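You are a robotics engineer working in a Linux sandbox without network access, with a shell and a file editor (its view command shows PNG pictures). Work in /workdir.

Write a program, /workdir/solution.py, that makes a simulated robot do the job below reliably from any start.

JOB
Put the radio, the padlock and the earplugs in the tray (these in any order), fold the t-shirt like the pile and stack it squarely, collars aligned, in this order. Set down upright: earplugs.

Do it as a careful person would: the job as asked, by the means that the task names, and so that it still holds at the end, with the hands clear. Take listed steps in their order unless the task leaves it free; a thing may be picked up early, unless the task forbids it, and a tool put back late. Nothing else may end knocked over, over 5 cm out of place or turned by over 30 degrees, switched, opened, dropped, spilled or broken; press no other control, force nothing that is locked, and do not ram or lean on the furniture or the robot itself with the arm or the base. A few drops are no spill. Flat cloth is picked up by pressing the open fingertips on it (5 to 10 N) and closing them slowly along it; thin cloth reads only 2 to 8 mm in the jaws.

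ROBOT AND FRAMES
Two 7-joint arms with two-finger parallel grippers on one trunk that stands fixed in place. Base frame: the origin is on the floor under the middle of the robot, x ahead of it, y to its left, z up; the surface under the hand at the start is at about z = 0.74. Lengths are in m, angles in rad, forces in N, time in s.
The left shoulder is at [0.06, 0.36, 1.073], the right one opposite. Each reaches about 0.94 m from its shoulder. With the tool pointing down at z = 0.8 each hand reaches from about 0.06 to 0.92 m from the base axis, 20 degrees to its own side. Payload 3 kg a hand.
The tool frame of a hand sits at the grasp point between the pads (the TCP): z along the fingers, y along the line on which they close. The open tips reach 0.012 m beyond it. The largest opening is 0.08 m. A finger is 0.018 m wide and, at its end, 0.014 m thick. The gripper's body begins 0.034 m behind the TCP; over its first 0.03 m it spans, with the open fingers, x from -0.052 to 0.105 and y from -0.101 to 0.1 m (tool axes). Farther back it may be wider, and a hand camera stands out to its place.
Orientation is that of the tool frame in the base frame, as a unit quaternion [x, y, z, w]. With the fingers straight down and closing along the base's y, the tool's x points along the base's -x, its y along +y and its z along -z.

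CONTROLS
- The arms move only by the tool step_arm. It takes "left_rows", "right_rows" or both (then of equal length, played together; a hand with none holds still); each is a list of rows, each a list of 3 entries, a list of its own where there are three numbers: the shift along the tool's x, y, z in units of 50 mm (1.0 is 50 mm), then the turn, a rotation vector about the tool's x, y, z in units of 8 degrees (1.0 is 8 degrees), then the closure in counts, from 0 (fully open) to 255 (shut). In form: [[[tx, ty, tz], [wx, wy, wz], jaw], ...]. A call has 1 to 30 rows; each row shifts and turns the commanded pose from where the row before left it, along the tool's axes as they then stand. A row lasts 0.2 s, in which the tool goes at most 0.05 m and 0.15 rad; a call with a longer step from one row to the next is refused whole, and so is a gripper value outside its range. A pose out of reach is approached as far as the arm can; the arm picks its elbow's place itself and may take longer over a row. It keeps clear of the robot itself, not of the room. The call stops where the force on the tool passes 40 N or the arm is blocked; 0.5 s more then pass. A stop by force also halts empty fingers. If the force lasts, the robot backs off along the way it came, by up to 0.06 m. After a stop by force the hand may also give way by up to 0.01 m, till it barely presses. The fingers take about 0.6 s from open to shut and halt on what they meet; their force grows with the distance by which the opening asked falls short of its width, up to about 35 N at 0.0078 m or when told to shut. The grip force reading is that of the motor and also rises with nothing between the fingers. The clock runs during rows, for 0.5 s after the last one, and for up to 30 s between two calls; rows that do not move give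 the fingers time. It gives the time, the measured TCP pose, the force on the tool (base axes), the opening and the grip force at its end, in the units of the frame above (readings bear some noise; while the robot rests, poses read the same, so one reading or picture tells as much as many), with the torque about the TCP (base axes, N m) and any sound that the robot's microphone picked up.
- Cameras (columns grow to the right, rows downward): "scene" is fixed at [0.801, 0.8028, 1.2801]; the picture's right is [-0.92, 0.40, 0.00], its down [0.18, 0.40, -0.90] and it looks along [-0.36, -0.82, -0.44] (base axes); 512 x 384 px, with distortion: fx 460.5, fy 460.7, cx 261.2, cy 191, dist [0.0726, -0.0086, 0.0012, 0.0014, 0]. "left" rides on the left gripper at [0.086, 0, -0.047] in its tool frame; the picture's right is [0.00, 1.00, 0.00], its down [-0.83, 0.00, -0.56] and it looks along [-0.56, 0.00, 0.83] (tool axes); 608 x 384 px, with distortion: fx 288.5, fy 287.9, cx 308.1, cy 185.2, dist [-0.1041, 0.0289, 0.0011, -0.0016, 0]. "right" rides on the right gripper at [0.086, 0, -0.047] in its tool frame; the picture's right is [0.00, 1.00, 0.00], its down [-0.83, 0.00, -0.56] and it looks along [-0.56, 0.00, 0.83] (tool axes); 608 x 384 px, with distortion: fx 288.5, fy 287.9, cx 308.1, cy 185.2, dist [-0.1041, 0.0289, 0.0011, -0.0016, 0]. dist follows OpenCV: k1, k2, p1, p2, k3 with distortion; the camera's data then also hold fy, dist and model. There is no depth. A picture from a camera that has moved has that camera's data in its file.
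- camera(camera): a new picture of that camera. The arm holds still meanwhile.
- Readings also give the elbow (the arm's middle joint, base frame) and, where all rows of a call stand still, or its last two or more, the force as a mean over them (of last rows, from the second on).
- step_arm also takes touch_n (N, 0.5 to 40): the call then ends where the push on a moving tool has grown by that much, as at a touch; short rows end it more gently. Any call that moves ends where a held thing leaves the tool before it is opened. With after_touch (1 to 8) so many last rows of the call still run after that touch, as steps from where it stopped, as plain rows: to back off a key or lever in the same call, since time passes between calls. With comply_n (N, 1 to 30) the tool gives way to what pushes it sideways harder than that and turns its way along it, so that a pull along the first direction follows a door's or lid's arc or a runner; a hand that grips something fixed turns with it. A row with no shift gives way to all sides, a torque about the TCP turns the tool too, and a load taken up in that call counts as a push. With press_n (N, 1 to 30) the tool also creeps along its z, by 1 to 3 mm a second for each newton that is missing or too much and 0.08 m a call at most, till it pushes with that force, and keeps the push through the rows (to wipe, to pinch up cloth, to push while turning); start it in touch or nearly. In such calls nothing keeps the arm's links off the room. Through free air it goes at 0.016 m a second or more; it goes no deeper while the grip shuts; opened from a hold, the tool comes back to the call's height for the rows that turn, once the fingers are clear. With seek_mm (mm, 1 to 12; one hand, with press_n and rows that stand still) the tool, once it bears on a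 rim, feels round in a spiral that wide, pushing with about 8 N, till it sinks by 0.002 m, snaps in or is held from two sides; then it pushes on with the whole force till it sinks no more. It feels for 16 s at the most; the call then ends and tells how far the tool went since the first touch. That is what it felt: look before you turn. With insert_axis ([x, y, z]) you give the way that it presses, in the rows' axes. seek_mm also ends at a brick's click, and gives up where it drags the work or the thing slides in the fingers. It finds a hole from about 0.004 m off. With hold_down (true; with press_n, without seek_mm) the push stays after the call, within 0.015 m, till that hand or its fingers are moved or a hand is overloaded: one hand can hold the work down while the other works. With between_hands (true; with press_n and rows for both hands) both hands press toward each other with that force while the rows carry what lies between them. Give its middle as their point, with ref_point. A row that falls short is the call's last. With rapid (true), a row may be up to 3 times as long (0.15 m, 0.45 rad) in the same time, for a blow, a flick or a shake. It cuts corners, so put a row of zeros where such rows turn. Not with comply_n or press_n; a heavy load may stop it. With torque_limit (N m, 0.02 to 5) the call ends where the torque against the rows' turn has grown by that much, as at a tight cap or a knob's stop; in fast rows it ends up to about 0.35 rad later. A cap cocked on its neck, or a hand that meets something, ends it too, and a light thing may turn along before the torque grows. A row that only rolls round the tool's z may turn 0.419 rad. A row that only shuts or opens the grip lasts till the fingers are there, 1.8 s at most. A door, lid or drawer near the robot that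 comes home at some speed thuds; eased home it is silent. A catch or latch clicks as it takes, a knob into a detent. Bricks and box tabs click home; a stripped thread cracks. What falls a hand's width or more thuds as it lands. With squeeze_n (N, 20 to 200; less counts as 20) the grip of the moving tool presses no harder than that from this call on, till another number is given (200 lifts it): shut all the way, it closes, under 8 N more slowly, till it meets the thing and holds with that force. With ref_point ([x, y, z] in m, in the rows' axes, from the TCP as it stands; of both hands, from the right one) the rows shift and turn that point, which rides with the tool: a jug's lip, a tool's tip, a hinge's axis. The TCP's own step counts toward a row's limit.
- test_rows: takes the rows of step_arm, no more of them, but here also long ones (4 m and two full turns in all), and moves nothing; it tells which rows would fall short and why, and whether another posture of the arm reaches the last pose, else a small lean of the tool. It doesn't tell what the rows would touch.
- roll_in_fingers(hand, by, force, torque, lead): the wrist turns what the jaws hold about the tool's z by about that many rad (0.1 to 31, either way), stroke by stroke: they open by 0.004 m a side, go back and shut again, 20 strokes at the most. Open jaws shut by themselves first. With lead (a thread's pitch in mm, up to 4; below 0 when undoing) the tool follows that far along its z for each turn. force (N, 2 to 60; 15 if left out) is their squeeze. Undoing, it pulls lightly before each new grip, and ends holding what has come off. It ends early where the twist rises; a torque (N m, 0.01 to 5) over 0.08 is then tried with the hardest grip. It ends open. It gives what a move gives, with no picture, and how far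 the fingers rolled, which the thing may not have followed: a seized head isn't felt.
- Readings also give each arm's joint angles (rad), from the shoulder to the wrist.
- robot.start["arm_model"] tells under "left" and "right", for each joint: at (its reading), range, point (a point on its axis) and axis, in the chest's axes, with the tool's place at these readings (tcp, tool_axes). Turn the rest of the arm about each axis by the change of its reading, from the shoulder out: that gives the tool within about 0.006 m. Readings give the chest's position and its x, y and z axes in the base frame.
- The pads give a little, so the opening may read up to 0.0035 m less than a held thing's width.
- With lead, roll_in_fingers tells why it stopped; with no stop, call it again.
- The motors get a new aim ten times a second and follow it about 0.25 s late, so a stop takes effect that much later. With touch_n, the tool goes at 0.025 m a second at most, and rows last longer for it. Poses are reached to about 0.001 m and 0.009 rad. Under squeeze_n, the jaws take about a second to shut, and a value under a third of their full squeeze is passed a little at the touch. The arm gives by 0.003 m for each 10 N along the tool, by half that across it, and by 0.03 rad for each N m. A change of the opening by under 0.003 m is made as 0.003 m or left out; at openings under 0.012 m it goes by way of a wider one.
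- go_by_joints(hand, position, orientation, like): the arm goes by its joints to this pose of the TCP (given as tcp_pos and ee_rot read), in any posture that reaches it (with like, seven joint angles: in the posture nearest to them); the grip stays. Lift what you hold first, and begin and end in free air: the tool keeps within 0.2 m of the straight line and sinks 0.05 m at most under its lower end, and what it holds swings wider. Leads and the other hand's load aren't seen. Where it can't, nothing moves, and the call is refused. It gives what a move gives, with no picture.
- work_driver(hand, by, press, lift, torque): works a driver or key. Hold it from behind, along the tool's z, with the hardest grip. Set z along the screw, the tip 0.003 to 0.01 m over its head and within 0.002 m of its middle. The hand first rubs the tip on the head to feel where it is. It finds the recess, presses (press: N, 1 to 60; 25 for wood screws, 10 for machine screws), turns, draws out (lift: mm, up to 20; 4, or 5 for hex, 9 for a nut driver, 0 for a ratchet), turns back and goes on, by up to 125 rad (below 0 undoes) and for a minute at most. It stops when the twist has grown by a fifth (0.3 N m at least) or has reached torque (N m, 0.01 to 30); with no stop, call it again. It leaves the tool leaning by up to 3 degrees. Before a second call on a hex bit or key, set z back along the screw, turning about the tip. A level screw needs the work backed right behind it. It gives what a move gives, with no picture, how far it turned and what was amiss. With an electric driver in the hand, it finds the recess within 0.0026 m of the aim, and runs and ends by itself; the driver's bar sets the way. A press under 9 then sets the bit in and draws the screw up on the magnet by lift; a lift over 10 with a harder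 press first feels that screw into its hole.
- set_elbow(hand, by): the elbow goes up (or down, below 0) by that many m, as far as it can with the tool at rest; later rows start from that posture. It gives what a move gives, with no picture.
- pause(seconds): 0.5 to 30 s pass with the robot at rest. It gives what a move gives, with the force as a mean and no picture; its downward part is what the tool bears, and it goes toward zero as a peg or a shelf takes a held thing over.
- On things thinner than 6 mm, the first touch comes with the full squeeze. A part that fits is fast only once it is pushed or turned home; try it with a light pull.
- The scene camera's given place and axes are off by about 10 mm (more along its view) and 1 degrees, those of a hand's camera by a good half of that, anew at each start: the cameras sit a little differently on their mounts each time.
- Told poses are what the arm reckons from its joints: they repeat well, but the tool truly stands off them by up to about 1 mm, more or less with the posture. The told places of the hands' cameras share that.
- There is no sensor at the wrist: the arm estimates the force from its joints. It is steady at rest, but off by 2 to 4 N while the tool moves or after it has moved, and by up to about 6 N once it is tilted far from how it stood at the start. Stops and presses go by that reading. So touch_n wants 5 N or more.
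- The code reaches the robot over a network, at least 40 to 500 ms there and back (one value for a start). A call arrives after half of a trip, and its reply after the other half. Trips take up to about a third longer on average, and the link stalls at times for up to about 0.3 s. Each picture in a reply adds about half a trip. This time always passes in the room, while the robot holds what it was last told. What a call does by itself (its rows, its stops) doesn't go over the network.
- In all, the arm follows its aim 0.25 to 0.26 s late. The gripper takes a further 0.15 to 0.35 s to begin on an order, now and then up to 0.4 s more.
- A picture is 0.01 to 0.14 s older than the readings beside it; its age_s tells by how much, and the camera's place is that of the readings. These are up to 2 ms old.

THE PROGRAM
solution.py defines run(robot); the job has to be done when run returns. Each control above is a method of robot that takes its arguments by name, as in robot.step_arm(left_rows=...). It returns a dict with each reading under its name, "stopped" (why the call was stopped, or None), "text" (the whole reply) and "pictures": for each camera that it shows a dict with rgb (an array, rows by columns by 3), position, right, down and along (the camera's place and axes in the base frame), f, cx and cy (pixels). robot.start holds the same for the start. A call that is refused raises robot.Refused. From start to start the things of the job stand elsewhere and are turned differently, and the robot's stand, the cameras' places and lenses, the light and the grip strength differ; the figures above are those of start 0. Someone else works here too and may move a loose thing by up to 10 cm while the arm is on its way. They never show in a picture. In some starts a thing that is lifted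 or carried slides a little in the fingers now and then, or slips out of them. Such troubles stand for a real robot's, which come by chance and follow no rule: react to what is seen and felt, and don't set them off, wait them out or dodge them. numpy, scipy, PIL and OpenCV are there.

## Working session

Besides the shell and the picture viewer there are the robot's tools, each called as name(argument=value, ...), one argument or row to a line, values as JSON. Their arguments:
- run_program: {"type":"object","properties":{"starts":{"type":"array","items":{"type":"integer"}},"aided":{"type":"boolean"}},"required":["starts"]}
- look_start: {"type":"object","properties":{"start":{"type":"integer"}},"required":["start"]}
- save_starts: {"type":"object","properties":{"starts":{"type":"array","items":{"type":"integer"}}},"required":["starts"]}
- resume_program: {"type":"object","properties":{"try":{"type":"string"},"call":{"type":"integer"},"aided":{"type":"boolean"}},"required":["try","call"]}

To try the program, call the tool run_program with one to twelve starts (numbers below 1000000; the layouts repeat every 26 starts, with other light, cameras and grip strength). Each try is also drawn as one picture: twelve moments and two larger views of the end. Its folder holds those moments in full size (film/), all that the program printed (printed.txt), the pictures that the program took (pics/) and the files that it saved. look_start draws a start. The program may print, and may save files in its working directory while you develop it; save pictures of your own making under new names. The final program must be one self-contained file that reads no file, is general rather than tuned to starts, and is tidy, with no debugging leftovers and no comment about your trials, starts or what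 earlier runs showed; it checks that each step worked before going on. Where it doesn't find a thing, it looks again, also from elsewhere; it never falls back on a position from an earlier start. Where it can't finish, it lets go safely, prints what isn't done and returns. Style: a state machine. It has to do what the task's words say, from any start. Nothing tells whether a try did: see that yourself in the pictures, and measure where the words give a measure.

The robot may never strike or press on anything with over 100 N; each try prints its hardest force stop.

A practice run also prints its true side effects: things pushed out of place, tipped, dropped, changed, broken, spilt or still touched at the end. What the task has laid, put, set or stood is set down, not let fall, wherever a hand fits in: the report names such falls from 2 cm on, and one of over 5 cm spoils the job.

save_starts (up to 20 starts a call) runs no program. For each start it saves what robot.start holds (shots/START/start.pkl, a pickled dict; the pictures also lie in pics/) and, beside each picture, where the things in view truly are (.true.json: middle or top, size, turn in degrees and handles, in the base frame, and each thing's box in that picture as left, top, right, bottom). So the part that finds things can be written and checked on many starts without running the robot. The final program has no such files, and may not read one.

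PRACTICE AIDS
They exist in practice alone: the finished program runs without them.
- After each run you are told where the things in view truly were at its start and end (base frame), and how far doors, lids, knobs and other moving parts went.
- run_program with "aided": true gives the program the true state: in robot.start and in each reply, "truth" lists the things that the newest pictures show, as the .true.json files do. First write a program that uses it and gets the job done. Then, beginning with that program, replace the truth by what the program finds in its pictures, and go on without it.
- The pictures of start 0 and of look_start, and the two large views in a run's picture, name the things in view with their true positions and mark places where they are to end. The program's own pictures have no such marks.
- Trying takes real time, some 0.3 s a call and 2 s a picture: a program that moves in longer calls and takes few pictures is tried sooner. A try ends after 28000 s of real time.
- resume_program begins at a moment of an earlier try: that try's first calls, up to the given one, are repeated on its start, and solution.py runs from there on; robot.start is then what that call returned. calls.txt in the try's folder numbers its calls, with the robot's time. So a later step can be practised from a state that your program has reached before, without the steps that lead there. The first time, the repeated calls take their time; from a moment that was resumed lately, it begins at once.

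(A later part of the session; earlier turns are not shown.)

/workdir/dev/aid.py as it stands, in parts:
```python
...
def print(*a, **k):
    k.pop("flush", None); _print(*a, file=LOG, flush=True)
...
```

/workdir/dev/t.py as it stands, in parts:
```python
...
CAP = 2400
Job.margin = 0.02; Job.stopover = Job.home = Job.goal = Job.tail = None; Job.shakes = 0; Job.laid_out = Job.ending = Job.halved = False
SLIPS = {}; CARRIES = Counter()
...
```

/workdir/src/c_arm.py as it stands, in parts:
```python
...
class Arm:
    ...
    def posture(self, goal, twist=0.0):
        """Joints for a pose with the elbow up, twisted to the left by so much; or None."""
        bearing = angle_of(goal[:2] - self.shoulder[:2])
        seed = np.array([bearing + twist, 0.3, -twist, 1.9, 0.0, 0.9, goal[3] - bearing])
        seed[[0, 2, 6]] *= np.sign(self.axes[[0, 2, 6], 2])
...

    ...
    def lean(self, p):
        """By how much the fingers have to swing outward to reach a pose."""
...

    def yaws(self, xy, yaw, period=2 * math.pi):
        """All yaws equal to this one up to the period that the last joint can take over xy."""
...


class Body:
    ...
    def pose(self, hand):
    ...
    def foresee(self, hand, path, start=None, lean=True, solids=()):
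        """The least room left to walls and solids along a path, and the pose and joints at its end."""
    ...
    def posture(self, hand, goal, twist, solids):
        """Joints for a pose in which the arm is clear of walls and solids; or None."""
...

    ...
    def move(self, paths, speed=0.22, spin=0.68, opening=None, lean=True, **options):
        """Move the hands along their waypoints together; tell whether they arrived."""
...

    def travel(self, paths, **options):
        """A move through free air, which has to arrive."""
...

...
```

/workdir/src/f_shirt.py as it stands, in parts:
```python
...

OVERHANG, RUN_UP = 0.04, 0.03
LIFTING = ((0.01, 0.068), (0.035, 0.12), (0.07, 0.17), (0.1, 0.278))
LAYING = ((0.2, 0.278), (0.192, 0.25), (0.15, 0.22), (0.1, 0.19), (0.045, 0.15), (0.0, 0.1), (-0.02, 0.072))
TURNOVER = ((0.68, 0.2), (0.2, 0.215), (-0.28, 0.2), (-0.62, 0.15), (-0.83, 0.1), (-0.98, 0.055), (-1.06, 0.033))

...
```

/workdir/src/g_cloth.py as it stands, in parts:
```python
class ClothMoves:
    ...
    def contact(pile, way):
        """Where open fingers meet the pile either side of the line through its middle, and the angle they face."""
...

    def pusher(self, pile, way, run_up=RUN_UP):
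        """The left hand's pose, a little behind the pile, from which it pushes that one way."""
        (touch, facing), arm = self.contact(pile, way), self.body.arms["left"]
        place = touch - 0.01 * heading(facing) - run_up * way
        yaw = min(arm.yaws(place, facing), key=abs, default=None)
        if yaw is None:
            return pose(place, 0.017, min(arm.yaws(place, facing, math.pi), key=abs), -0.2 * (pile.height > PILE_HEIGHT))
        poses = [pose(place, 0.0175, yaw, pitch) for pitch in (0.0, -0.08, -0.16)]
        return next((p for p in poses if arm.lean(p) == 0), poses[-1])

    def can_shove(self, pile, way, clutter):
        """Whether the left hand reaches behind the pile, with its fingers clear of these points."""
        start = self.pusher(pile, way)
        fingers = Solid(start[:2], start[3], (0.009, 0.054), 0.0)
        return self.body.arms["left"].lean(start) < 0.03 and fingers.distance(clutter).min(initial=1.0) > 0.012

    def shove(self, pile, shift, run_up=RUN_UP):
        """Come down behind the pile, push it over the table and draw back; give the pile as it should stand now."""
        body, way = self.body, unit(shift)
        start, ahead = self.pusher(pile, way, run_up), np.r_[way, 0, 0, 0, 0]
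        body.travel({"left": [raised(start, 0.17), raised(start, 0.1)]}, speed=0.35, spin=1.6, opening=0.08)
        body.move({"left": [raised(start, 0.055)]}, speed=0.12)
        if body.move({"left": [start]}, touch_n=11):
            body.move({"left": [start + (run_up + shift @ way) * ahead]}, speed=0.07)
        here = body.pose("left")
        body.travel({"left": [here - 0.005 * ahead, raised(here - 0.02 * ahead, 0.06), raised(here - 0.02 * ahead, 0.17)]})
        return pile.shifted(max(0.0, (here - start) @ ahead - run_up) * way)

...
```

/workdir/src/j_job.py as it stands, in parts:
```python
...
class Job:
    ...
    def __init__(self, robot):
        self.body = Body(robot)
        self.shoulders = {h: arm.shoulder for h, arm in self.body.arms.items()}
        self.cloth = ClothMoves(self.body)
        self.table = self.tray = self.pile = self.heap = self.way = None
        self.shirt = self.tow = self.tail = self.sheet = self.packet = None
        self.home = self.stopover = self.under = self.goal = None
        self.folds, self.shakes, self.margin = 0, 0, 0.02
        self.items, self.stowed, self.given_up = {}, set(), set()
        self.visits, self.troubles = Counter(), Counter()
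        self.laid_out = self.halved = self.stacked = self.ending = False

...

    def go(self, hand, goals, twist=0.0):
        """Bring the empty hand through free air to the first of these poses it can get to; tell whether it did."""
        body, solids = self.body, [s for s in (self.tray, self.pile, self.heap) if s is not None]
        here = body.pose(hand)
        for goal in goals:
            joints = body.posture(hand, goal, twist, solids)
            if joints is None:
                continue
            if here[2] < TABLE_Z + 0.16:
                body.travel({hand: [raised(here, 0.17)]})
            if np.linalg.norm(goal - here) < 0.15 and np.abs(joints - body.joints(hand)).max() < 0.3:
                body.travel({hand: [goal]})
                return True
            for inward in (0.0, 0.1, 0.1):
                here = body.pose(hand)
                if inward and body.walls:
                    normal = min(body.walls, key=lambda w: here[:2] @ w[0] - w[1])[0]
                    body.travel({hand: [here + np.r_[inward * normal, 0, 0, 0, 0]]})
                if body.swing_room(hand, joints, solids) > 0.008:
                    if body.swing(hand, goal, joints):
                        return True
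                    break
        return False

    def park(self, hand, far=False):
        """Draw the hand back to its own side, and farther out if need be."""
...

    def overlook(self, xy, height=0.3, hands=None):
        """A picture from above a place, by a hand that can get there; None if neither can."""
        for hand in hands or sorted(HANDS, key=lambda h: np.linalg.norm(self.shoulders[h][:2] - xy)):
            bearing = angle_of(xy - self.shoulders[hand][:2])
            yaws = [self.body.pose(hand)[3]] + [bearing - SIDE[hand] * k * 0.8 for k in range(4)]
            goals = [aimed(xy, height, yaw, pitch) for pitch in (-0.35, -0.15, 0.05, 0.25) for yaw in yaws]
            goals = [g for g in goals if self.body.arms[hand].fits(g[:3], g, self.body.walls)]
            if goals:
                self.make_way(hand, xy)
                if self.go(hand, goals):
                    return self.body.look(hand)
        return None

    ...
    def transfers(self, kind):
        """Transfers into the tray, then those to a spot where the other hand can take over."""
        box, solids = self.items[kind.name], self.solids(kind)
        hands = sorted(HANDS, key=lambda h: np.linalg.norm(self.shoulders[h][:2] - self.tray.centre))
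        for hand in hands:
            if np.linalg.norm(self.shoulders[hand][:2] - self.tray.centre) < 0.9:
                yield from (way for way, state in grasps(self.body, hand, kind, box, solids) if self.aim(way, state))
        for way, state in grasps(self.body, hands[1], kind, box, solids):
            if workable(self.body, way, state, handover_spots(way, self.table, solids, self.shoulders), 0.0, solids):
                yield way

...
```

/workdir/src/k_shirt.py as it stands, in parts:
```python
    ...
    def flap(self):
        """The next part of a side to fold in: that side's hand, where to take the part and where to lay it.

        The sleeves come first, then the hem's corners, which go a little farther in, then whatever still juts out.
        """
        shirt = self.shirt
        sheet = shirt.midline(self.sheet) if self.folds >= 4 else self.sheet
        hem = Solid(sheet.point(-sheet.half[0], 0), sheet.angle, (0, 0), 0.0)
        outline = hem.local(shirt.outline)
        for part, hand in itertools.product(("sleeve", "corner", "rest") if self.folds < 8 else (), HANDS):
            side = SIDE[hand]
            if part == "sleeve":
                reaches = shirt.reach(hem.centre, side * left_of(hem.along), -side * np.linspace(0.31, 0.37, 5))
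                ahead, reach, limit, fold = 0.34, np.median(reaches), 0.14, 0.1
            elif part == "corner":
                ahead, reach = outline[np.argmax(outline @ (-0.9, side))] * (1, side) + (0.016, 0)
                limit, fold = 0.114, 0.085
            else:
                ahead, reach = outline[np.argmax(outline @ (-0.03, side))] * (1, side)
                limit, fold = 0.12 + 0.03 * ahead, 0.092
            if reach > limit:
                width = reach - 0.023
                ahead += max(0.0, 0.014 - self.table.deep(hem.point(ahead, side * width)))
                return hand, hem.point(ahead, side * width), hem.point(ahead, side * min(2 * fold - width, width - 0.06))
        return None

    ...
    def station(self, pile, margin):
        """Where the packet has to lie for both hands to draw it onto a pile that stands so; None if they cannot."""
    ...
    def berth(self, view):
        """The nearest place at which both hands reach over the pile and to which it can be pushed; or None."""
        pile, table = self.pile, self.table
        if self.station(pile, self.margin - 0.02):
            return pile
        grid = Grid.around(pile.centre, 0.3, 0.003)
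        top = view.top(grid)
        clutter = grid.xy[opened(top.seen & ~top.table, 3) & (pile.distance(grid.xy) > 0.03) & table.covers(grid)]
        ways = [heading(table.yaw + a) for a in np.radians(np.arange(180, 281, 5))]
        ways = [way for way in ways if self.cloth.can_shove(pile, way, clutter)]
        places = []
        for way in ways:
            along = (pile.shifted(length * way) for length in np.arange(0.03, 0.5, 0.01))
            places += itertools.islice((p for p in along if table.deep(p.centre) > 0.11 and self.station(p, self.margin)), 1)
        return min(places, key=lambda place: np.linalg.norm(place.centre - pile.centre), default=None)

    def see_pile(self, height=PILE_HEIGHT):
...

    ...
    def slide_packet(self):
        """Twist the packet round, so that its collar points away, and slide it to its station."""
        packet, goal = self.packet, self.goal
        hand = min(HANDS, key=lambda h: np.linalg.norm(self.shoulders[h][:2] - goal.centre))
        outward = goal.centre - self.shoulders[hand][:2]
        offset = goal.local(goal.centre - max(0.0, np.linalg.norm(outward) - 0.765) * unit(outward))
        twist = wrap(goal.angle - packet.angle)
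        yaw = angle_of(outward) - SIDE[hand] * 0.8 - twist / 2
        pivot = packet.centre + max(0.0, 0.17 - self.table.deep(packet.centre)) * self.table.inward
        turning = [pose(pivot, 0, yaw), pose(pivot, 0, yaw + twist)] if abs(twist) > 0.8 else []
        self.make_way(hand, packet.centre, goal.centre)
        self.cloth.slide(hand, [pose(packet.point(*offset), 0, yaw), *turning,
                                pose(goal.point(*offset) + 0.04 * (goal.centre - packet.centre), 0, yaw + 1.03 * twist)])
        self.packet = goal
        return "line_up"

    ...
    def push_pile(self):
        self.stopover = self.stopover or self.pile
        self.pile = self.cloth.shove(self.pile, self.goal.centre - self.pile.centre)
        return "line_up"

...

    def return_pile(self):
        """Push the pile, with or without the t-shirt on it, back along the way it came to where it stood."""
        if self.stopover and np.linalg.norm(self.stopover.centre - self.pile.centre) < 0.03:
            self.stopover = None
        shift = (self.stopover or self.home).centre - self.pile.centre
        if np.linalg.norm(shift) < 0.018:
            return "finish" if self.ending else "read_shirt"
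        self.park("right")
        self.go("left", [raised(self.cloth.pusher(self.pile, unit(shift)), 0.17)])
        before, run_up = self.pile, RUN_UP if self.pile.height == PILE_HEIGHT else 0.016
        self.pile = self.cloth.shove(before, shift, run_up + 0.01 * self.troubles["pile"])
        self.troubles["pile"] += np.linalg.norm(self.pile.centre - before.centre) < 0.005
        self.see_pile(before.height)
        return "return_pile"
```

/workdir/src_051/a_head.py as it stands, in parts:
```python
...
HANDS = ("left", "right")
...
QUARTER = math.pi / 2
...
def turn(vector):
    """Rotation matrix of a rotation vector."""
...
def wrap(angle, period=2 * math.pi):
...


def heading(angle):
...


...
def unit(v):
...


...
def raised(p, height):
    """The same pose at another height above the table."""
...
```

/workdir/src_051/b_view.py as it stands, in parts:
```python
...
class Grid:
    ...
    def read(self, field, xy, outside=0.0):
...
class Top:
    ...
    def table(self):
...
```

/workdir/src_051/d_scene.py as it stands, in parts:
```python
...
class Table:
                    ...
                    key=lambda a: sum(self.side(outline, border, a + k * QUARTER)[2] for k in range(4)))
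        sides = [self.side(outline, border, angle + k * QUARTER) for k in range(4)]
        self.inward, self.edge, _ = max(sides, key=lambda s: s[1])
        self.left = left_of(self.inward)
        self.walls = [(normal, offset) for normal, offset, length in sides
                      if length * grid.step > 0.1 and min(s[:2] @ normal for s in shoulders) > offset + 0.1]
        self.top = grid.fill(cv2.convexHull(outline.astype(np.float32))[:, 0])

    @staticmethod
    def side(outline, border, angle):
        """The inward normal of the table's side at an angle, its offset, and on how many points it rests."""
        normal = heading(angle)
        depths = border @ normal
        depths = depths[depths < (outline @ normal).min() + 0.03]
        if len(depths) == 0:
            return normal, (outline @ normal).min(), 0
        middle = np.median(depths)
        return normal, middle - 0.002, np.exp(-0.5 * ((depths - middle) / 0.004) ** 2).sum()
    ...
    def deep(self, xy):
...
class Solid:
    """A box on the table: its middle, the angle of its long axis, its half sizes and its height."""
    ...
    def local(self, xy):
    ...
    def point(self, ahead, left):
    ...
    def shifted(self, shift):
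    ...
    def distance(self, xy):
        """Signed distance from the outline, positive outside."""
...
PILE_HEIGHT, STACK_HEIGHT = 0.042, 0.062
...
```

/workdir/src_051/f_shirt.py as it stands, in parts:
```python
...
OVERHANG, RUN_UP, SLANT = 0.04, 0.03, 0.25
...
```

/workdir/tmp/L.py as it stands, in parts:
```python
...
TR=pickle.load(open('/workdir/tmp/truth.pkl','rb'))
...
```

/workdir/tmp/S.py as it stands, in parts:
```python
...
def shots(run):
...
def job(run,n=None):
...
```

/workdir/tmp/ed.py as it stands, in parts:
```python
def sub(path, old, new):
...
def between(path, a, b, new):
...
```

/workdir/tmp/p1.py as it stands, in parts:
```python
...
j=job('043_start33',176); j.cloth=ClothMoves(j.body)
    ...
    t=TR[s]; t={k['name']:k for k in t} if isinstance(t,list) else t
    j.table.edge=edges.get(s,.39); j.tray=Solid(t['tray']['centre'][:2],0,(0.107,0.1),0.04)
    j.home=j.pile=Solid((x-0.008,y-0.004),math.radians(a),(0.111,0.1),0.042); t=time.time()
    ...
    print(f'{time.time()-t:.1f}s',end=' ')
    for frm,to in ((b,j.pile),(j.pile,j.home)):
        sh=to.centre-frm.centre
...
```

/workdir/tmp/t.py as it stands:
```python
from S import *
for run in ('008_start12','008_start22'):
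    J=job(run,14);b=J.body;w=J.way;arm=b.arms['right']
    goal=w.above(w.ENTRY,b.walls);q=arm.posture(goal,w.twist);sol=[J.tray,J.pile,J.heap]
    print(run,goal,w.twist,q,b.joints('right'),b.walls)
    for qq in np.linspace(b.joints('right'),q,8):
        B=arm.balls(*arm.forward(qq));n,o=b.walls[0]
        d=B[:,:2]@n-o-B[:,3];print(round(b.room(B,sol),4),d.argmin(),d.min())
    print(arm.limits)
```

```bash
cd /workdir && export PYTHONPATH=$PYTHONPATH:tmp && rm -rf src_053 && cp -r src src_053 && cat tmp/ed.py && python3 - <<'E'
from ed import *
between(G,'    def pusher(','    def can_shove(','''    def pusher(self, pile, way, run_up=RUN_UP):
        """The left hand's pose, a little behind the pile, from which it pushes that one way."""
        (touch, facing), arm = self.contact(pile, way), self.body.arms["left"]
        place = touch - 0.01 * heading(facing) - run_up * way
        yaw = next(yaw for miss in sorted(np.arange(-0.5, 0.5, 0.05), key=abs) for yaw in arm.yaws(place, facing + miss))
        poses = [pose(place, 0.0195, yaw, pitch) for pitch in (0.0, -0.08, -0.16)]
        return next((p for p in poses if arm.lean(p) == 0), poses[-1])

''')
between(G,'    def shove(','    @staticmethod\n    def arc','''    def shove(self, pile, shift, twist=0.0, run_up=RUN_UP):
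        """Come down behind the pile, push and steer it over the table and draw back; give the pile as it should stand."""
        body, way = self.body, unit(shift)
        start, ahead = self.pusher(pile, way, run_up), np.r_[way, 0, 0, 0, 0]
        touch, goal = start + run_up * ahead, Solid(pile.centre + shift, pile.angle + twist, pile.half, pile.height)
        end = np.r_[goal.point(*pile.local(touch[:2])), touch[2], touch[3] + twist, touch[4:]]
        body.travel({"left": [raised(start, 0.17), raised(start, 0.1)]}, speed=0.35, spin=1.6, opening=0.08)
        body.move({"left": [raised(start, 0.055)]}, speed=0.12)
        if body.move({"left": [start]}, touch_n=11):
            body.move({"left": [touch, end]}, speed=0.07)
        here = body.pose("left")
        body.travel({"left": [here - 0.005 * ahead, raised(here - 0.02 * ahead, 0.06), raised(here - 0.02 * ahead, 0.17)]})
        share = max(0.0, (here - touch) @ ahead / ((end - touch) @ ahead))
        return Solid(pile.centre + share * shift, pile.angle + share * twist, pile.half, pile.height)

    @staticmethod
    def leg(pile, shift):
        """As much of a shift as one push on a flat side of the pile can make; that along its length comes first."""
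        ahead, aside = pile.local(pile.centre + shift)
        if min(abs(ahead), abs(aside)) < (SLANT + 0.1) * max(abs(ahead), abs(aside)):
            return shift
        length = (abs(ahead) - SLANT * abs(aside)) / (1 - SLANT ** 2)
        return pile.point(np.sign(ahead) * length, np.sign(aside) * SLANT * length) - pile.centre

''')
between(K,'    def return_pile(','XXXX','') if False else None
s=open(K).read(); i=s.index('    def return_pile(')
s=s[:i]+'''    def return_pile(self):
        """Push the pile, with or without the t-shirt on it, back along the way it came, and steer it to its old turn."""
        pile = self.pile
        if self.stopover and np.linalg.norm(self.stopover.centre - pile.centre) < 0.035:
            self.stopover = None
        shift = (self.stopover or self.home).centre - pile.centre
        if np.linalg.norm(shift) < 0.02:
            return "finish" if self.ending else "read_shirt"
        shift = self.cloth.leg(pile, shift)
        twist = np.clip(wrap(self.home.angle - pile.angle), *np.array([-1, 1]) * min(0.2, 1.2 * np.linalg.norm(shift)))
        self.park("right")
        self.go("left", [raised(self.cloth.pusher(pile, unit(shift)), 0.17)])
        run_up = RUN_UP if pile.height == PILE_HEIGHT else 0.018
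        self.pile = self.cloth.shove(pile, shift, twist, run_up + 0.01 * self.troubles["pile"])
        self.troubles["pile"] += np.linalg.norm(self.pile.centre - pile.centre) < 0.005
        self.see_pile(pile.height)
        return "return_pile"
'''
open(K,'w').write(s)
sub(F,'OVERHANG, RUN_UP = 0.04, 0.03','OVERHANG, RUN_UP, SLANT = 0.04, 0.03, 0.36')
sub(K,'0.34, np.median(reaches), 0.14, 0.1\n','0.34, np.median(reaches), 0.14, 0.092\n')
sub(K,'limit, fold = 0.114, 0.085','limit, fold = 0.112, 0.082')
sub(K,'0.12 + 0.03 * ahead, 0.092','0.118 + 0.03 * ahead, 0.088')
sub(F,'(-0.98, 0.055), (-1.06, 0.033))','(-0.99, 0.055), (-1.09, 0.033))')
E
grep -n "def find_pile" -A45 src/d_scene.py; grep -n "class Solid" -A60 src/*.py | cut -d- -f3- | head -80
```

```text
def sub(path, old, new):
    s=open(path).read(); assert s.count(old)==1,(path,old,s.count(old)); open(path,'w').write(s.replace(old,new))
def between(path, a, b, new):
    s=open(path).read(); i=s.index(a); j=s.index(b,i) if b else len(s); open(path,'w').write(s[:i]+new+s[j:])
J='src/j_job.py';K='src/k_shirt.py';G='src/g_cloth.py';F='src/f_shirt.py';A='src/a_head.py';C='src/c_arm.py';D='src/d_scene.py';B='src/b_view.py';I='src/e_items.py'
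225:def find_pile(views, known=None, height=PILE_HEIGHT):
226-    """The pile of folded shirts as a box that points toward their collars."""
227-    grid = Grid((0.1, -1.0), (1.25, 1.1), 0.003) if known is None else Grid.around(known.centre, 0.28, 0.002)
228-    evidence = footprint(views, grid, (height - 0.013, height), cloth_mask, lambda t: t.table)
229-    parts = blobs(opened(evidence > 0, 0.03 / grid.step), 0.03 / grid.step ** 2)
230-    boxes = [box_around(grid, part, height) for part in parts]
231-    squareness = [grid.area(part) / (4 * box.half.prod()) for part, box in zip(parts, boxes)]
232-    if not parts or max(squareness) < 0.88:
233-        return None
234-    merits = squareness if known is None else [-np.linalg.norm(box.centre - known.centre) for box in boxes]
235-    box = boxes[int(np.argmax(merits))].fitted(grid, evidence, free=True)
236-    close = Grid.around(box.centre, 0.2, 0.002)
237-    face = close.fill(box.corners)
238-    marks = [lettering(top, face) for top in (v.top(close, height) for v in views) if top.seen[face].mean() > 0.8]
239-    ways = [mark.along for mark in marks if mark and mark.angle is not None]
240-    if not ways:
241-        return None
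242-    quarters = round(wrap(angle_of(np.mean(ways, 0)) - box.angle) / QUARTER)
243-    return Solid(box.centre, wrap(box.angle + quarters * QUARTER), np.roll(box.half, quarters), height)
244-
245-
246-def find_heap(views, table, pile):
247-    """A box round the crumpled shirt."""
248-    grid = Grid((0.1, -1.0), (1.25, 1.1), 0.004)
249-    evidence = footprint(views, grid, (0.015,), cloth_mask, lambda t: t.table, table.covers(grid))
250-    parts = blobs(opened((evidence > 0) & (pile.distance(grid.xy) > 0.02), 2), 0.012 / grid.step ** 2)
251-    return box_around(grid, parts[0], 0.09) if parts else None
src/d_scene.py:59:class Solid:
    """A box on the table: its middle, the angle of its long axis, its half sizes and its height."""

    def __init__(self, centre, angle, half, height):
        self.centre, self.angle, self.half, self.height = np.array(centre, float), angle, np.array(half), height

    @property
    def along(self):
        return heading(self.angle)

    @property
    def corners(self):
        return rectangle(self.centre, self.angle, self.half)

    def local(self, xy):
        return (np.asarray(xy) - self.centre) @ np.array([self.along, left_of(self.along)]).T

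    def point(self, ahead, left):
        return self.centre + ahead * self.along + left * left_of(self.along)

    def shifted(self, shift):
        return Solid(self.centre + shift, self.angle, self.half, self.height)

    def distance(self, xy):
        """Signed distance from the outline, positive outside."""
        beyond = np.abs(self.local(xy)) - self.half
        return np.linalg.norm(np.maximum(beyond, 0), axis=-1) + np.minimum(beyond.max(-1), 0)

    def fitted(self, grid, evidence, free=False):
        """This box shifted and turned, and resized if free, to cover the most positive evidence."""
        near = (np.abs(self.distance(grid.xy)) < 0.025) & (evidence != 0)
        points, weights = grid.xy[near], evidence[near]

        def box(x):
            grow = 0.01 * x[3:] if free else 0
            return Solid(self.centre + 0.01 * x[:2], self.angle + 0.01 * x[2] / self.half.max(),
                         self.half + grow, self.height)

        def loss(x):
            trial = box(x)
            return -weights @ np.prod(1 + np.tanh((trial.half - np.abs(trial.local(points))) / 0.003), -1)

        size = 5 if free else 3
        simplex = np.r_[np.zeros((1, size)), 0.4 * np.eye(size)]
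        return box(minimize(loss, simplex[0], method="Nelder-Mead",
                            options={"initial_simplex": simplex, "xatol": 0.02, "fatol": 1e9}).x)


def footprint(views, grid, heights, colour, background=None, within=True):
    """Evidence for where a thing of one colour stands: 1 inside, -1 outside, 0 where nothing shows."""
    inside, outside = np.zeros((2,) + grid.shape)
    for view in views:
        tops = [view.top(grid, h, within) for h in heights]
        masks = [colour(t) for t in tops]
        inside += np.all(masks, 0)
        outside += np.any([(t.seen if background is None else background(t)) & ~m for t, m in zip(tops, masks)], 0)
    return np.sign(inside - 1.5 * outside)


def box_around(grid, mask, height):
    centre, sides, degrees = cv2.minAreaRect(grid.xy[mask].astype(np.float32))
```

```bash
cd /workdir && export PYTHONPATH=$PYTHONPATH:tmp && ./build.sh dev/t.py && cat build.sh && cat tmp/L.py | head -20 && python3 - <<'E'
s=open('tmp/p1.py').read()
i=s.index("    for frm,to in")
s=s[:i]+'''    big=Solid(b.centre,b.angle,(0.117,0.107),0.062)
    for to in (j.pile,j.home):
      for k in range(3):
        sh=to.centre-big.centre
        if np.linalg.norm(sh)<0.02: break
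        sh=j.cloth.leg(big,sh)
        p=j.cloth.pusher(big,unit(sh),0.018); q=j.body.posture('left',raised(p,0.17),0,())
        e=p+np.r_[sh+0.016*unit(sh),0,0,0,0]
        print(sh,p[[0,1,3,4]],'miss',round(wrap(p[3]-big.angle,QUARTER),2), None if q is None else round(j.body.foresee('left',[p,e],(raised(p,0.17),q),False)[0],3),end='; ')
        big=big.shifted(sh)
    print()
'''
open('tmp/p1.py','w').write(s)
E
python3 tmp/p1.py
```

```text
built
#!/bin/bash
# build.sh [extra python appended after the dev hooks] ; build.sh final
cd /workdir
if [ "$1" = final ]; then cat src/*.py > solution.py; else cat src/*.py dev/dbg.py > solution.py; for a in "$@"; do if [ -f "$a" ]; then cat "$a"; else echo "$a"; fi >> solution.py; done; fi
python3 -m py_compile solution.py && echo built
import glob,pickle,sys,os
sys.path.insert(0,'/workdir/tmp')
from mont import mont
exec(''.join(open(f).read() for f in sorted(glob.glob('/workdir/src/*.py'))))
np.set_printoptions(precision=3,suppress=True,linewidth=170)
TR=pickle.load(open('/workdir/tmp/truth.pkl','rb'))
def toprgb(v,g,h=0.0,gain=1.0):
    p=v.project(np.dstack([g.xy,np.full(g.shape,TABLE_Z+h)])).astype(np.float32)
    m=cv2.remap(v.rgb,p,None,cv2.INTER_LINEAR)[...,::-1]
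    return cv2.convertScaleAbs(np.ascontiguousarray(m[::-1,::-1]),alpha=gain)
def px(g,xy):
    c=g.cell(np.asarray(xy)[...,:2]);return np.stack([g.shape[1]-1-c[...,1],g.shape[0]-1-c[...,0]],-1).round().astype(np.int32)
def dot(im,g,xy,col=(0,0,255),r=3):
    for p in px(g,xy).reshape(-1,2): cv2.circle(im,tuple(map(int,p)),r,col,-1)
def poly(im,g,xy,col=(0,255,255),closed_=True): cv2.polylines(im,[px(g,xy)],closed_,col,1)
0 pulls 1 berth [0.569 0.214] len 0.18 dir 220 | 0.9s [0.138 0.115] [0.448 0.119 0.306 0.   ] miss -0.01 0.055; [ 0.065 -0.003] [0.554 0.333 0.317 0.   ] miss 0.0 0.055; 
1 pulls 0 berth [0.603 0.289] len 0.04 dir 190 | 0.1s [0.039 0.007] [ 0.453  0.267 -0.148  0.   ] miss -0.01 0.056; 
2 pulls 0 berth [0.592 0.339] len 0.14 dir 230 | 0.4s [0.09  0.107] [0.501 0.226 1.287 0.   ] miss -0.01 0.055; 
3 pulls 0 berth [0.489 0.331] len 0.15 dir 215 | 0.3s [0.123 0.085] [0.36  0.246 0.212 0.   ] miss 0.0 0.055; 
4 pulls 1 berth [0.551 0.213] len 0.25 dir 240 | 0.8s [0.134 0.138] [0.443 0.106 0.446 0.   ] miss -0.01 0.055; [-0.008  0.078] [0.705 0.21  1.72  0.   ] miss -0.3 0.055; [0.065 0.007] [0.527 0.409 0.452 0.   ] miss -0.0 0.055; 
5 pulls 0 berth [0.515 0.289] len 0.29 dir 235 | 0.5s [0.159 0.115] [0.389 0.203 0.272 0.   ] miss -0.01 0.056; [0.008 0.122] [0.668 0.262 1.796 0.   ] miss -0.05 0.055; 
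6 pulls 1 berth [0.51  0.265] len 0.24 dir 215 | 0.9s [0.197 0.137] [0.388 0.183 0.433 0.   ] miss -0.0 0.056; [0.065 0.004] [0.554 0.388 0.44  0.   ] miss 0.0 0.055; 
7 pulls 0 berth [0.506 0.305] len 0.19 dir 220 | 0.4s [0.144 0.1  ] [0.379 0.22  0.254 0.   ] miss -0.01 0.056; [0.002 0.021] [0.642 0.263 1.778 0.   ] miss -0.05 0.055; 
8 pulls 0 berth [0.631 0.206] len 0.22 dir 240 | 0.3s [0.049 0.018] [ 0.487  0.158 -0.007  0.   ] miss -0.01 0.055; [0.062 0.173] [0.635 0.089 1.517 0.   ] miss -0.05 0.055; 
9 pulls 0 berth [0.644 0.206] len 0.03 dir 200 | 0.1s [0.028 0.01 ] [ 0.498  0.157 -0.043  0.   ] miss -0.01 0.055; 
10 pulls 0 berth [0.527 0.396] len 0.11 dir 220 | 0.2s [0.043 0.005] [ 0.376  0.381 -0.234  0.   ] miss -0.01 0.056; [0.042 0.065] [0.496 0.28  1.34  0.   ] miss -0.0 0.056; 
11 pulls 1 berth [0.547 0.287] len 0.17 dir 215 | 0.8s [0.133 0.067] [0.41  0.221 0.115 0.   ] miss -0.01 0.055; [0.007 0.03 ] [0.652 0.215 1.689 0.   ] miss -0.0 0.055; [0.065 0.002] [0.541 0.377 0.112 0.   ] miss -0.01 0.055; 
12 pulls 0 berth [0.502 0.359] len 0.14 dir 230 | 0.3s [0.064 0.026] [0.359 0.306 0.027 0.   ] miss -0.01 0.055; [0.026 0.081] [0.526 0.249 1.602 0.   ] miss -0.0 0.055; 
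13 pulls 0 berth [0.508 0.33 ] len 0.15 dir 245 | 0.2s [0.037 0.019] [0.37  0.265 0.115 0.   ] miss -0.01 0.056; [0.027 0.117] [0.517 0.21  1.639 0.   ] miss -0.05 0.055; 
15 pulls 1 berth [0.556 0.288] len 0.22 dir 230 | 0.8s [0.115 0.055] [0.417 0.225 0.097 0.   ] miss -0.01 0.055; [0.028 0.113] [0.639 0.205 1.671 0.   ] miss -0.0 0.055; [0.064 0.01 ] [0.554 0.435 0.112 0.   ] miss 0.01 0.055; 
17 pulls 0 berth [0.461 0.396] len 0.1 dir 225 | 0.2s [0.056 0.022] [0.318 0.342 0.027 0.   ] miss -0.01 None; [0.015 0.048] [0.476 0.282 1.602 0.   ] miss -0.0 0.056; 
18 pulls 1 berth [0.67  0.228] len 0.12 dir 230 | 0.7s [0.078 0.092] [0.581 0.119 1.186 0.   ] miss -0.0 0.055; [ 0.065 -0.004] [ 0.596  0.332 -0.388  0.   ] miss -0.0 0.055; 
margin 0.008
19 pulls 4 berth [0.603 0.212] len 0.27 dir 260 | 1.1s [0.048 0.266] [0.581 0.069 1.46  0.   ] miss -0.36 0.055; [0.191 0.038] [0.508 0.449 0.247 0.   ] miss 0.0 0.055; 
20 pulls 0 berth [0.583 0.298] len 0.05 dir 190 | 0.1s [0.049 0.008] [ 0.436  0.275 -0.062  0.   ] miss 0.01 0.056; 
24 pulls 0 berth [0.602 0.299] len 0.14 dir 230 | 0.4s [0.032 0.006] [ 0.451  0.277 -0.182  0.   ] miss -0.01 0.055; [0.058 0.101] [0.566 0.18  1.392 0.   ] miss -0.0 0.055; 
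25 pulls 0 berth [0.532 0.306] len 0.0 dir 0 | 0.0s 
```

```bash
cd /workdir && export PYTHONPATH=$PYTHONPATH:tmp && python3 - <<'E'
from ed import *
between(G,'    @staticmethod\n    def leg(','    @staticmethod\n    def arc','''    def leg(self, pile, shift):
        """As much of a shift as one push on a flat side of the pile can make.

        The pile goes along its length first, as far as the hand still reaches the side from which it is pushed across.
        """
        ahead, aside = pile.local(pile.centre + shift)
        if min(abs(ahead), abs(aside)) < (SLANT + 0.1) * max(abs(ahead), abs(aside)):
            return shift
        length = (abs(ahead) - SLANT * abs(aside)) / (1 - SLANT ** 2)
        along = pile.point(np.sign(ahead) * length, np.sign(aside) * SLANT * length) - pile.centre
        across = shift - along
        for part in np.arange(length, min(0.03, 0.99 * length), -0.01)[:, None] / length * along:
            pushes = [self.pusher(pile.shifted(part + done), unit(across)) for done in (0, across + RUN_UP * unit(across))]
            if not any(p[4] for p in pushes):
                return part
        return across

''')
sub(K,'''        if self.stopover and np.linalg.norm(self.stopover.centre - pile.centre) < 0.035:
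            self.stopover = None
        shift = (self.stopover or self.home).centre - pile.centre
''','''        shift = self.home.centre - pile.centre
''')
sub(K,'''        self.stopover = self.stopover or self.pile
''','')
sub(K,'back along the way it came, and steer it to its old turn','back to where it stood, and steer it to its old turn')
sub(J,'self.home = self.stopover = self.under','self.home = self.under')
s=open('tmp/p1.py').read()
s=s.replace('for to in (j.pile,j.home):','for to in (j.home,):').replace('for k in range(3):','for k in range(4):')
s=s.replace("        big=big.shifted(sh)\n","""        for nm,o in t.items():
            if 'centre' in o and 'size' in o and not any(w in nm for w in ('shirt','tray','radio','padlock','earplugs')):
                ob=Solid(o['centre'][:2],math.radians(o.get('yaw',0)),np.array(o['size'][:2])/2,0)
                pts=np.concatenate([np.linspace(a,b,8) for a,b in zip(ob.corners,np.roll(ob.corners,1,0))])
                d=min(big.shifted(f*sh).distance(pts).min() for f in np.linspace(0,1,12))
                if d<0.04: print('NEAR',nm,round(d,3),end=' ')
        big=big.shifted(sh)
""")
open('tmp/p1.py','w').write(s)
E
python3 tmp/p1.py
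```

```text
0 pulls 1 berth [0.569 0.214] len 0.18 dir 220 | 0.8s [0.203 0.112] [0.439 0.145 0.318 0.   ] miss 0.0 0.055; Traceback (most recent call last):
  File "/workdir/tmp/p1.py", line 33, in <module>
    for nm,o in t.items():
                ^^^^^^^
AttributeError: 'float' object has no attribute 'items'
```

```bash
cd /workdir && export PYTHONPATH=$PYTHONPATH:tmp && sed -i "s/for nm,o in t.items():/for nm,o in tt.items():/; s/; j.tray=Solid(t\['tray'\]/; tt=t; j.tray=Solid(t['tray']/" tmp/p1.py && python3 tmp/p1.py
```

```text
0 pulls 1 berth [0.569 0.214] len 0.18 dir 220 | 0.8s [0.203 0.112] [0.439 0.145 0.318 0.   ] miss 0.0 0.055; NEAR pile_top -0.106 NEAR pile_low -0.095 
1 pulls 0 berth [0.603 0.289] len 0.04 dir 190 | 0.1s [0.039 0.007] [ 0.453  0.267 -0.148  0.   ] miss -0.01 0.056; NEAR pile_top -0.042 NEAR pile_low -0.053 
2 pulls 0 berth [0.592 0.339] len 0.14 dir 230 | 0.3s [0.09  0.107] [0.501 0.226 1.287 0.   ] miss -0.01 0.055; NEAR pile_top -0.106 NEAR pile_low -0.105 
3 pulls 0 berth [0.489 0.331] len 0.15 dir 215 | 0.3s [0.123 0.085] [0.36  0.246 0.212 0.   ] miss 0.0 0.055; NEAR pile_top -0.104 NEAR pile_low -0.098 
4 pulls 1 berth [0.551 0.213] len 0.25 dir 240 | 0.7s [0.191 0.223] [0.448 0.097 0.446 0.   ] miss -0.01 0.055; NEAR pile_top -0.104 NEAR pile_low -0.099 
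5 pulls 0 berth [0.515 0.289] len 0.29 dir 235 | 0.4s [0.159 0.115] [0.389 0.203 0.272 0.   ] miss -0.01 0.056; NEAR pile_top -0.098 NEAR pile_low -0.086 [0.008 0.122] [0.668 0.262 1.796 0.   ] miss -0.05 0.055; NEAR pile_top -0.106 NEAR pile_low -0.107 
6 pulls 1 berth [0.51  0.265] len 0.24 dir 215 | 0.8s [0.262 0.141] [0.382 0.197 0.431 0.   ] miss -0.01 0.056; NEAR pile_top -0.096 NEAR pile_low -0.103 
7 pulls 0 berth [0.506 0.305] len 0.19 dir 220 | 0.4s [0.144 0.1  ] [0.379 0.22  0.254 0.   ] miss -0.01 0.056; NEAR pile_top -0.1 NEAR pile_low -0.106 [0.002 0.021] [0.642 0.263 1.778 0.   ] miss -0.05 0.055; NEAR pile_top -0.026 NEAR pile_low -0.041 
8 pulls 0 berth [0.631 0.206] len 0.22 dir 240 | 0.3s [0.049 0.018] [ 0.487  0.158 -0.007  0.   ] miss -0.01 0.055; NEAR pile_top -0.036 NEAR pile_low -0.032 [0.062 0.173] [0.635 0.089 1.517 0.   ] miss -0.05 0.055; NEAR pile_top -0.1 NEAR pile_low -0.104 
9 pulls 0 berth [0.644 0.206] len 0.03 dir 200 | 0.1s [0.028 0.01 ] [ 0.498  0.157 -0.043  0.   ] miss -0.01 0.055; NEAR pile_top -0.036 NEAR pile_low -0.046 
10 pulls 0 berth [0.527 0.396] len 0.11 dir 220 | 0.2s [0.043 0.005] [ 0.376  0.381 -0.234  0.   ] miss -0.01 0.056; NEAR pile_top -0.093 NEAR pile_low -0.096 [0.042 0.065] [0.496 0.28  1.34  0.   ] miss -0.0 0.056; NEAR pile_top -0.079 NEAR pile_low -0.081 
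11 pulls 1 berth [0.547 0.287] len 0.17 dir 215 | 0.7s [0.205 0.099] [0.41  0.223 0.122 0.   ] miss 0.0 0.055; NEAR pile_top -0.106 NEAR pile_low -0.101 
12 pulls 0 berth [0.502 0.359] len 0.14 dir 230 | 0.2s [0.064 0.026] [0.359 0.306 0.027 0.   ] miss -0.01 0.055; NEAR pile_top -0.101 NEAR pile_low -0.106 [0.026 0.081] [0.526 0.249 1.602 0.   ] miss -0.0 0.055; NEAR pile_top -0.079 NEAR pile_low -0.086 
13 pulls 0 berth [0.508 0.33 ] len 0.15 dir 245 | 0.2s [0.037 0.019] [0.37  0.265 0.115 0.   ] miss -0.01 0.056; NEAR pile_top -0.099 NEAR pile_low -0.089 [0.027 0.117] [0.517 0.21  1.639 0.   ] miss -0.05 0.055; NEAR pile_top -0.104 NEAR pile_low -0.104 
15 pulls 1 berth [0.556 0.288] len 0.22 dir 230 | 0.7s [0.185 0.089] [0.417 0.225 0.097 0.   ] miss -0.01 0.055; NEAR pile_top -0.104 NEAR pile_low -0.104 [0.022 0.088] [0.71  0.239 1.671 0.   ] miss -0.0 0.055; NEAR pile_top -0.085 NEAR pile_low -0.096 
17 pulls 0 berth [0.461 0.396] len 0.1 dir 225 | 0.2s [0.056 0.022] [0.318 0.342 0.027 0.   ] miss -0.01 None; NEAR pile_top -0.076 NEAR pile_low -0.082 [0.015 0.048] [0.476 0.282 1.602 0.   ] miss -0.0 0.056; NEAR pile_top -0.052 NEAR pile_low -0.06 
18 pulls 1 berth [0.67  0.228] len 0.12 dir 230 | 0.6s [ 0.062 -0.002] [ 0.517  0.238 -0.391  0.   ] miss -0.01 0.055; NEAR pile_top -0.095 NEAR pile_low -0.088 [0.081 0.09 ] [0.639 0.118 1.183 0.   ] miss -0.0 0.055; NEAR pile_top -0.103 NEAR pile_low -0.104 
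margin 0.008
19 pulls 4 berth [0.603 0.212] len 0.27 dir 260 | 1.1s [0.215 0.144] [0.474 0.13  0.237 0.   ] miss -0.01 0.055; NEAR pile_top -0.065 [0.024 0.16 ] [0.8   0.213 1.776 0.   ] miss -0.04 0.055; NEAR pile_top -0.106 
20 pulls 0 berth [0.583 0.298] len 0.05 dir 190 | 0.1s [0.049 0.008] [ 0.436  0.275 -0.062  0.   ] miss 0.01 0.056; NEAR pile_top -0.048 NEAR pile_low -0.058 
24 pulls 0 berth [0.602 0.299] len 0.14 dir 230 | 0.3s [0.032 0.006] [ 0.451  0.277 -0.182  0.   ] miss -0.01 0.055; NEAR pile_top -0.101 [0.058 0.101] [0.566 0.18  1.392 0.   ] miss -0.0 0.055; NEAR pile_top -0.103 
25 pulls 0 berth [0.532 0.306] len 0.0 dir 0 | 0.0s 
```

```bash
cd /workdir && export PYTHONPATH=$PYTHONPATH:tmp && python3 - <<'E'
from ed import *
sub(K,'''            places += itertools.islice((p for p in along if table.deep(p.centre) > 0.11 and self.station(p, self.margin)), 1)
''','''            along = (p for p in along if table.deep(p.centre) > 0.11 and self.distance("left", p.centre) > 0.425)
            places += itertools.islice((p for p in along if self.station(p, self.margin)), 1)
''')
sub(J,'''    def go(self, hand, goals''','''    def distance(self, hand, xy):
        return np.linalg.norm(self.shoulders[hand][:2] - xy)

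    def go(self, hand, goals''')
sub(J,'sorted(HANDS, key=lambda h: np.linalg.norm(self.shoulders[h][:2] - xy))','sorted(HANDS, key=lambda h: self.distance(h, xy))')
sub(J,'sorted(HANDS, key=lambda h: np.linalg.norm(self.shoulders[h][:2] - self.tray.centre))','sorted(HANDS, key=lambda h: self.distance(h, self.tray.centre))')
sub(J,'np.linalg.norm(self.shoulders[hand][:2] - self.tray.centre) < 0.9','self.distance(hand, self.tray.centre) < 0.9')
sub(K,'min(HANDS, key=lambda h: np.linalg.norm(self.shoulders[h][:2] - goal.centre))','min(HANDS, key=lambda h: self.distance(h, goal.centre))')
E
sed -i "s/'shirt','tray'/'pile','shirt','tray'/" tmp/p1.py; python3 tmp/p1.py 3 12 13 17 25 10 2 19; python3 - <<'E'
from S import *
for s in (0,4,15,17,19): 
    t=TR[s]; t={k['name']:k for k in t} if isinstance(t,list) else t
    print(s,[(k,o.get('centre',o.get('top'))[:2]) for k,o in t.items()])
E
```

```text
2 pulls 0 berth [0.592 0.339] len 0.14 dir 230 | 0.3s [0.09  0.107] [0.501 0.226 1.287 0.   ] miss -0.01 0.055; 
3 pulls 0 berth [0.489 0.331] len 0.15 dir 215 | 0.3s [0.123 0.085] [0.36  0.246 0.212 0.   ] miss 0.0 0.055; 
10 pulls 0 berth [0.527 0.396] len 0.11 dir 220 | 0.2s [0.043 0.005] [ 0.376  0.381 -0.234  0.   ] miss -0.01 0.056; [0.042 0.065] [0.496 0.28  1.34  0.   ] miss -0.0 0.056; 
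12 pulls 0 berth [0.502 0.359] len 0.14 dir 230 | 0.2s [0.064 0.026] [0.359 0.306 0.027 0.   ] miss -0.01 0.055; [0.026 0.081] [0.526 0.249 1.602 0.   ] miss -0.0 0.055; 
13 pulls 0 berth [0.508 0.33 ] len 0.15 dir 245 | 0.2s [0.037 0.019] [0.37  0.265 0.115 0.   ] miss -0.01 0.056; [0.027 0.117] [0.517 0.21  1.639 0.   ] miss -0.05 0.055; 
17 pulls 0 berth [0.485 0.367] len 0.11 dir 245 | 0.1s [0.017 0.007] [0.342 0.313 0.027 0.   ] miss -0.01 None; [0.03  0.093] [0.462 0.237 1.602 0.   ] miss -0.0 0.055; 
margin 0.008
19 pulls 4 berth [0.603 0.212] len 0.27 dir 260 | 1.0s [0.215 0.144] [0.474 0.13  0.237 0.   ] miss -0.01 0.055; [0.024 0.16 ] [0.8   0.213 1.776 0.   ] miss -0.04 0.055; 
25 pulls 0 berth [0.532 0.306] len 0.0 dir 0 | 0.0s 
0 [('radio', [0.536, -0.379]), ('shirt tray', [0.74, -0.4]), ('padlock', [0.516, -0.152]), ('earplugs', [0.525, 0.301]), ('blue t-shirt', [0.75, 0.031]), ('pile_top', [0.784, 0.326]), ('pile_low', [0.793, 0.34]), ('tray', [0.74, -0.4]), ('bus coupler', [0.555, 0.657]), ('licence key case', [0.67, 0.657])]
4 [('radio', [0.594, -0.074]), ('shirt tray', [0.74, -0.4]), ('padlock', [0.661, -0.209]), ('earplugs', [0.738, 0.217]), ('blue t-shirt', [0.722, 0.061]), ('tray', [0.74, -0.4]), ('pile_top', [0.753, 0.442]), ('pile_low', [0.76, 0.45])]
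15 [('radio', [0.596, -0.127]), ('shirt tray', [0.619, -0.356]), ('padlock', [0.528, 0.115]), ('earplugs', [0.512, 0.26]), ('blue t-shirt', [0.753, 0.137]), ('tray', [0.619, -0.356]), ('pile_top', [0.772, 0.467]), ('pile_low', [0.784, 0.476])]
17 [('radio', [0.432, -0.154]), ('shirt tray', [0.54, -0.4]), ('padlock', [0.358, -0.267]), ('earplugs', [0.323, 0.426]), ('blue t-shirt', [0.528, 0.002]), ('tray', [0.54, -0.4]), ('pile_top', [0.539, 0.471]), ('pile_low', [0.548, 0.477])]
19 [('radio', [0.583, -0.29]), ('shirt tray', [0.79, -0.35]), ('padlock', [0.719, -0.164]), ('earplugs', [0.602, 0.357]), ('blue t-shirt', [0.759, 0.129]), ('pile_top', [0.847, 0.517]), ('tray', [0.79, -0.35])]
```

```bash
cd /workdir && export PYTHONPATH=$PYTHONPATH:tmp && cat > tmp/h2.py <<'E'
from S import *
np.set_printoptions(precision=0,suppress=True,linewidth=200)
for d in sorted(glob.glob(f'runs/{sys.argv[1]}_start*')):
    r=os.path.basename(d); S=shots(r); j=job(r)
    if j.home is None: continue
    print(r)
    first={}
    for x in S:
        for k in ('folded blue t-shirt','folded blue t-shirt low'):
            if k in x['truth']: first.setdefault(k,x['truth'][k])
    last=None
    for i,x in enumerate(S):
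        if x['state'] in('line_up','check_stack','return_pile'):
            row=[(np.r_[1000*(np.array(x['truth'][k]['centre'][:2])-f['centre'][:2]),x['truth'][k]['yaw']-f['yaw']]) for k,f in first.items()]
            if last is None or np.abs(np.array(row)-last).max()>1.5: print('  ',x['state'],*row)
            last=np.array(row)
    t=S[-1]['truth']['folded blue t-shirt']
    print('   home seen - true',1000*(j.home.centre-first['folded blue t-shirt']['centre'][:2]),round(math.degrees(j.home.angle)-90-first['folded blue t-shirt']['yaw'],1),'stack seen - true',1000*(j.pile.centre-t['centre'][:2]),round(math.degrees(j.pile.angle)-90-t['yaw'],1))
E
python3 tmp/h2.py 053
```

```text
053_start52
   line_up [0. 0. 0.] [0. 0. 0.]
   line_up [-49.   2.   0.] [-48.   2.   0.]
   line_up [-210. -120.  -11.] [-209. -125.  -12.]
   return_pile [-58. -35. -26.] [-66. -60. -26.]
   return_pile [-49.   0. -27.] [-56. -25. -28.]
   return_pile [  0. -10. -32.] [ -7. -32. -33.]
   home seen - true [1. 2.] -1.9 stack seen - true [10.  3.] -5.9
053_start53
   line_up [0. 0. 0.] [0. 0. 0.]
   line_up [-46. -36.   0.] [-46. -36.   0.]
   return_pile [-33. -32.  -3.] [-37. -33.  -1.]
   return_pile [-8. -7.  0.] [-15. -12.   0.]
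   home seen - true [-5. -1.] -1.9 stack seen - true [-2.  4.] -2.2
053_start54
   line_up [0. 0. 0.] [0. 0. 0.]
   line_up [-127.  -82.   -9.] [-128.  -77.  -10.]
   return_pile [-30.  12.   0.] [-40.   5.  -1.]
   return_pile [ 0. -3.  3.] [ -9. -12.   2.]
   home seen - true [-6. -2.] -1.3 stack seen - true [-0.  8.] -1.8
053_start55
   line_up [0. 0. 0.] [0. 0. 0.]
   line_up [-116. -127.   -5.] [-116. -129.   -5.]
   return_pile [ 10. -35. -18.] [  2. -55. -18.]
   return_pile [-18. -12. -14.] [-26. -29. -14.]
   home seen - true [-4. -5.] -1.5 stack seen - true [ 4. 11.] -5.0
053_start60
   line_up [0. 0. 0.] [0. 0. 0.]
   line_up [ -92. -196.   -3.] [ -87. -198.   -4.]
   return_pile [-34.  -1.   3.] [-35.  -8.   2.]
   return_pile [-2. -1.  5.] [-3. -7.  4.]
   home seen - true [-4.  1.] -1.6 stack seen - true [-1.  9.] -2.3
053_start61
   line_up [0. 0. 0.] [0. 1. 0.]
   line_up [-53. -21.  -3.] [-53. -24.  -3.]
   return_pile [ 4. -9. -6.] [ -2. -16.  -5.]
   home seen - true [-4.  1.] -1.8 stack seen - true [2. 4.] -3.2
```

```bash
cd /workdir && export PYTHONPATH=$PYTHONPATH:tmp && python3 - <<'E'
from ed import *
sub(G,'np.arange(length, min(0.03, 0.99 * length), -0.01)','np.arange(length, 0.025, -0.01)')
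sub(K,'''        if np.linalg.norm(shift) < 0.02:
            return "finish" if self.ending else "read_shirt"
        shift = self.cloth.leg(pile, shift)
''','''        if np.linalg.norm(shift) < 0.018:
            return "finish" if self.ending else "read_shirt"
        shift = self.cloth.leg(pile, shift + 0.007 * unit(shift))
''')
E
sed -i 's/Job.stopover = //' dev/t.py; python3 tmp/p1.py 17 19 7; ./build.sh dev/t.py
```

```text
7 pulls 0 berth [0.506 0.305] len 0.19 dir 220 | 0.4s [0.144 0.1  ] [0.379 0.22  0.254 0.   ] miss -0.01 0.056; [0.002 0.021] [0.642 0.263 1.778 0.   ] miss -0.05 0.055; 
17 pulls 0 berth [0.485 0.367] len 0.11 dir 245 | 0.1s [0.03  0.093] [0.445 0.23  1.602 0.   ] miss -0.0 0.055; 
margin 0.008
19 pulls 4 berth [0.603 0.212] len 0.27 dir 260 | 1.1s [0.215 0.144] [0.474 0.13  0.237 0.   ] miss -0.01 0.055; [0.024 0.16 ] [0.8   0.213 1.776 0.   ] miss -0.04 0.055; 
built
```

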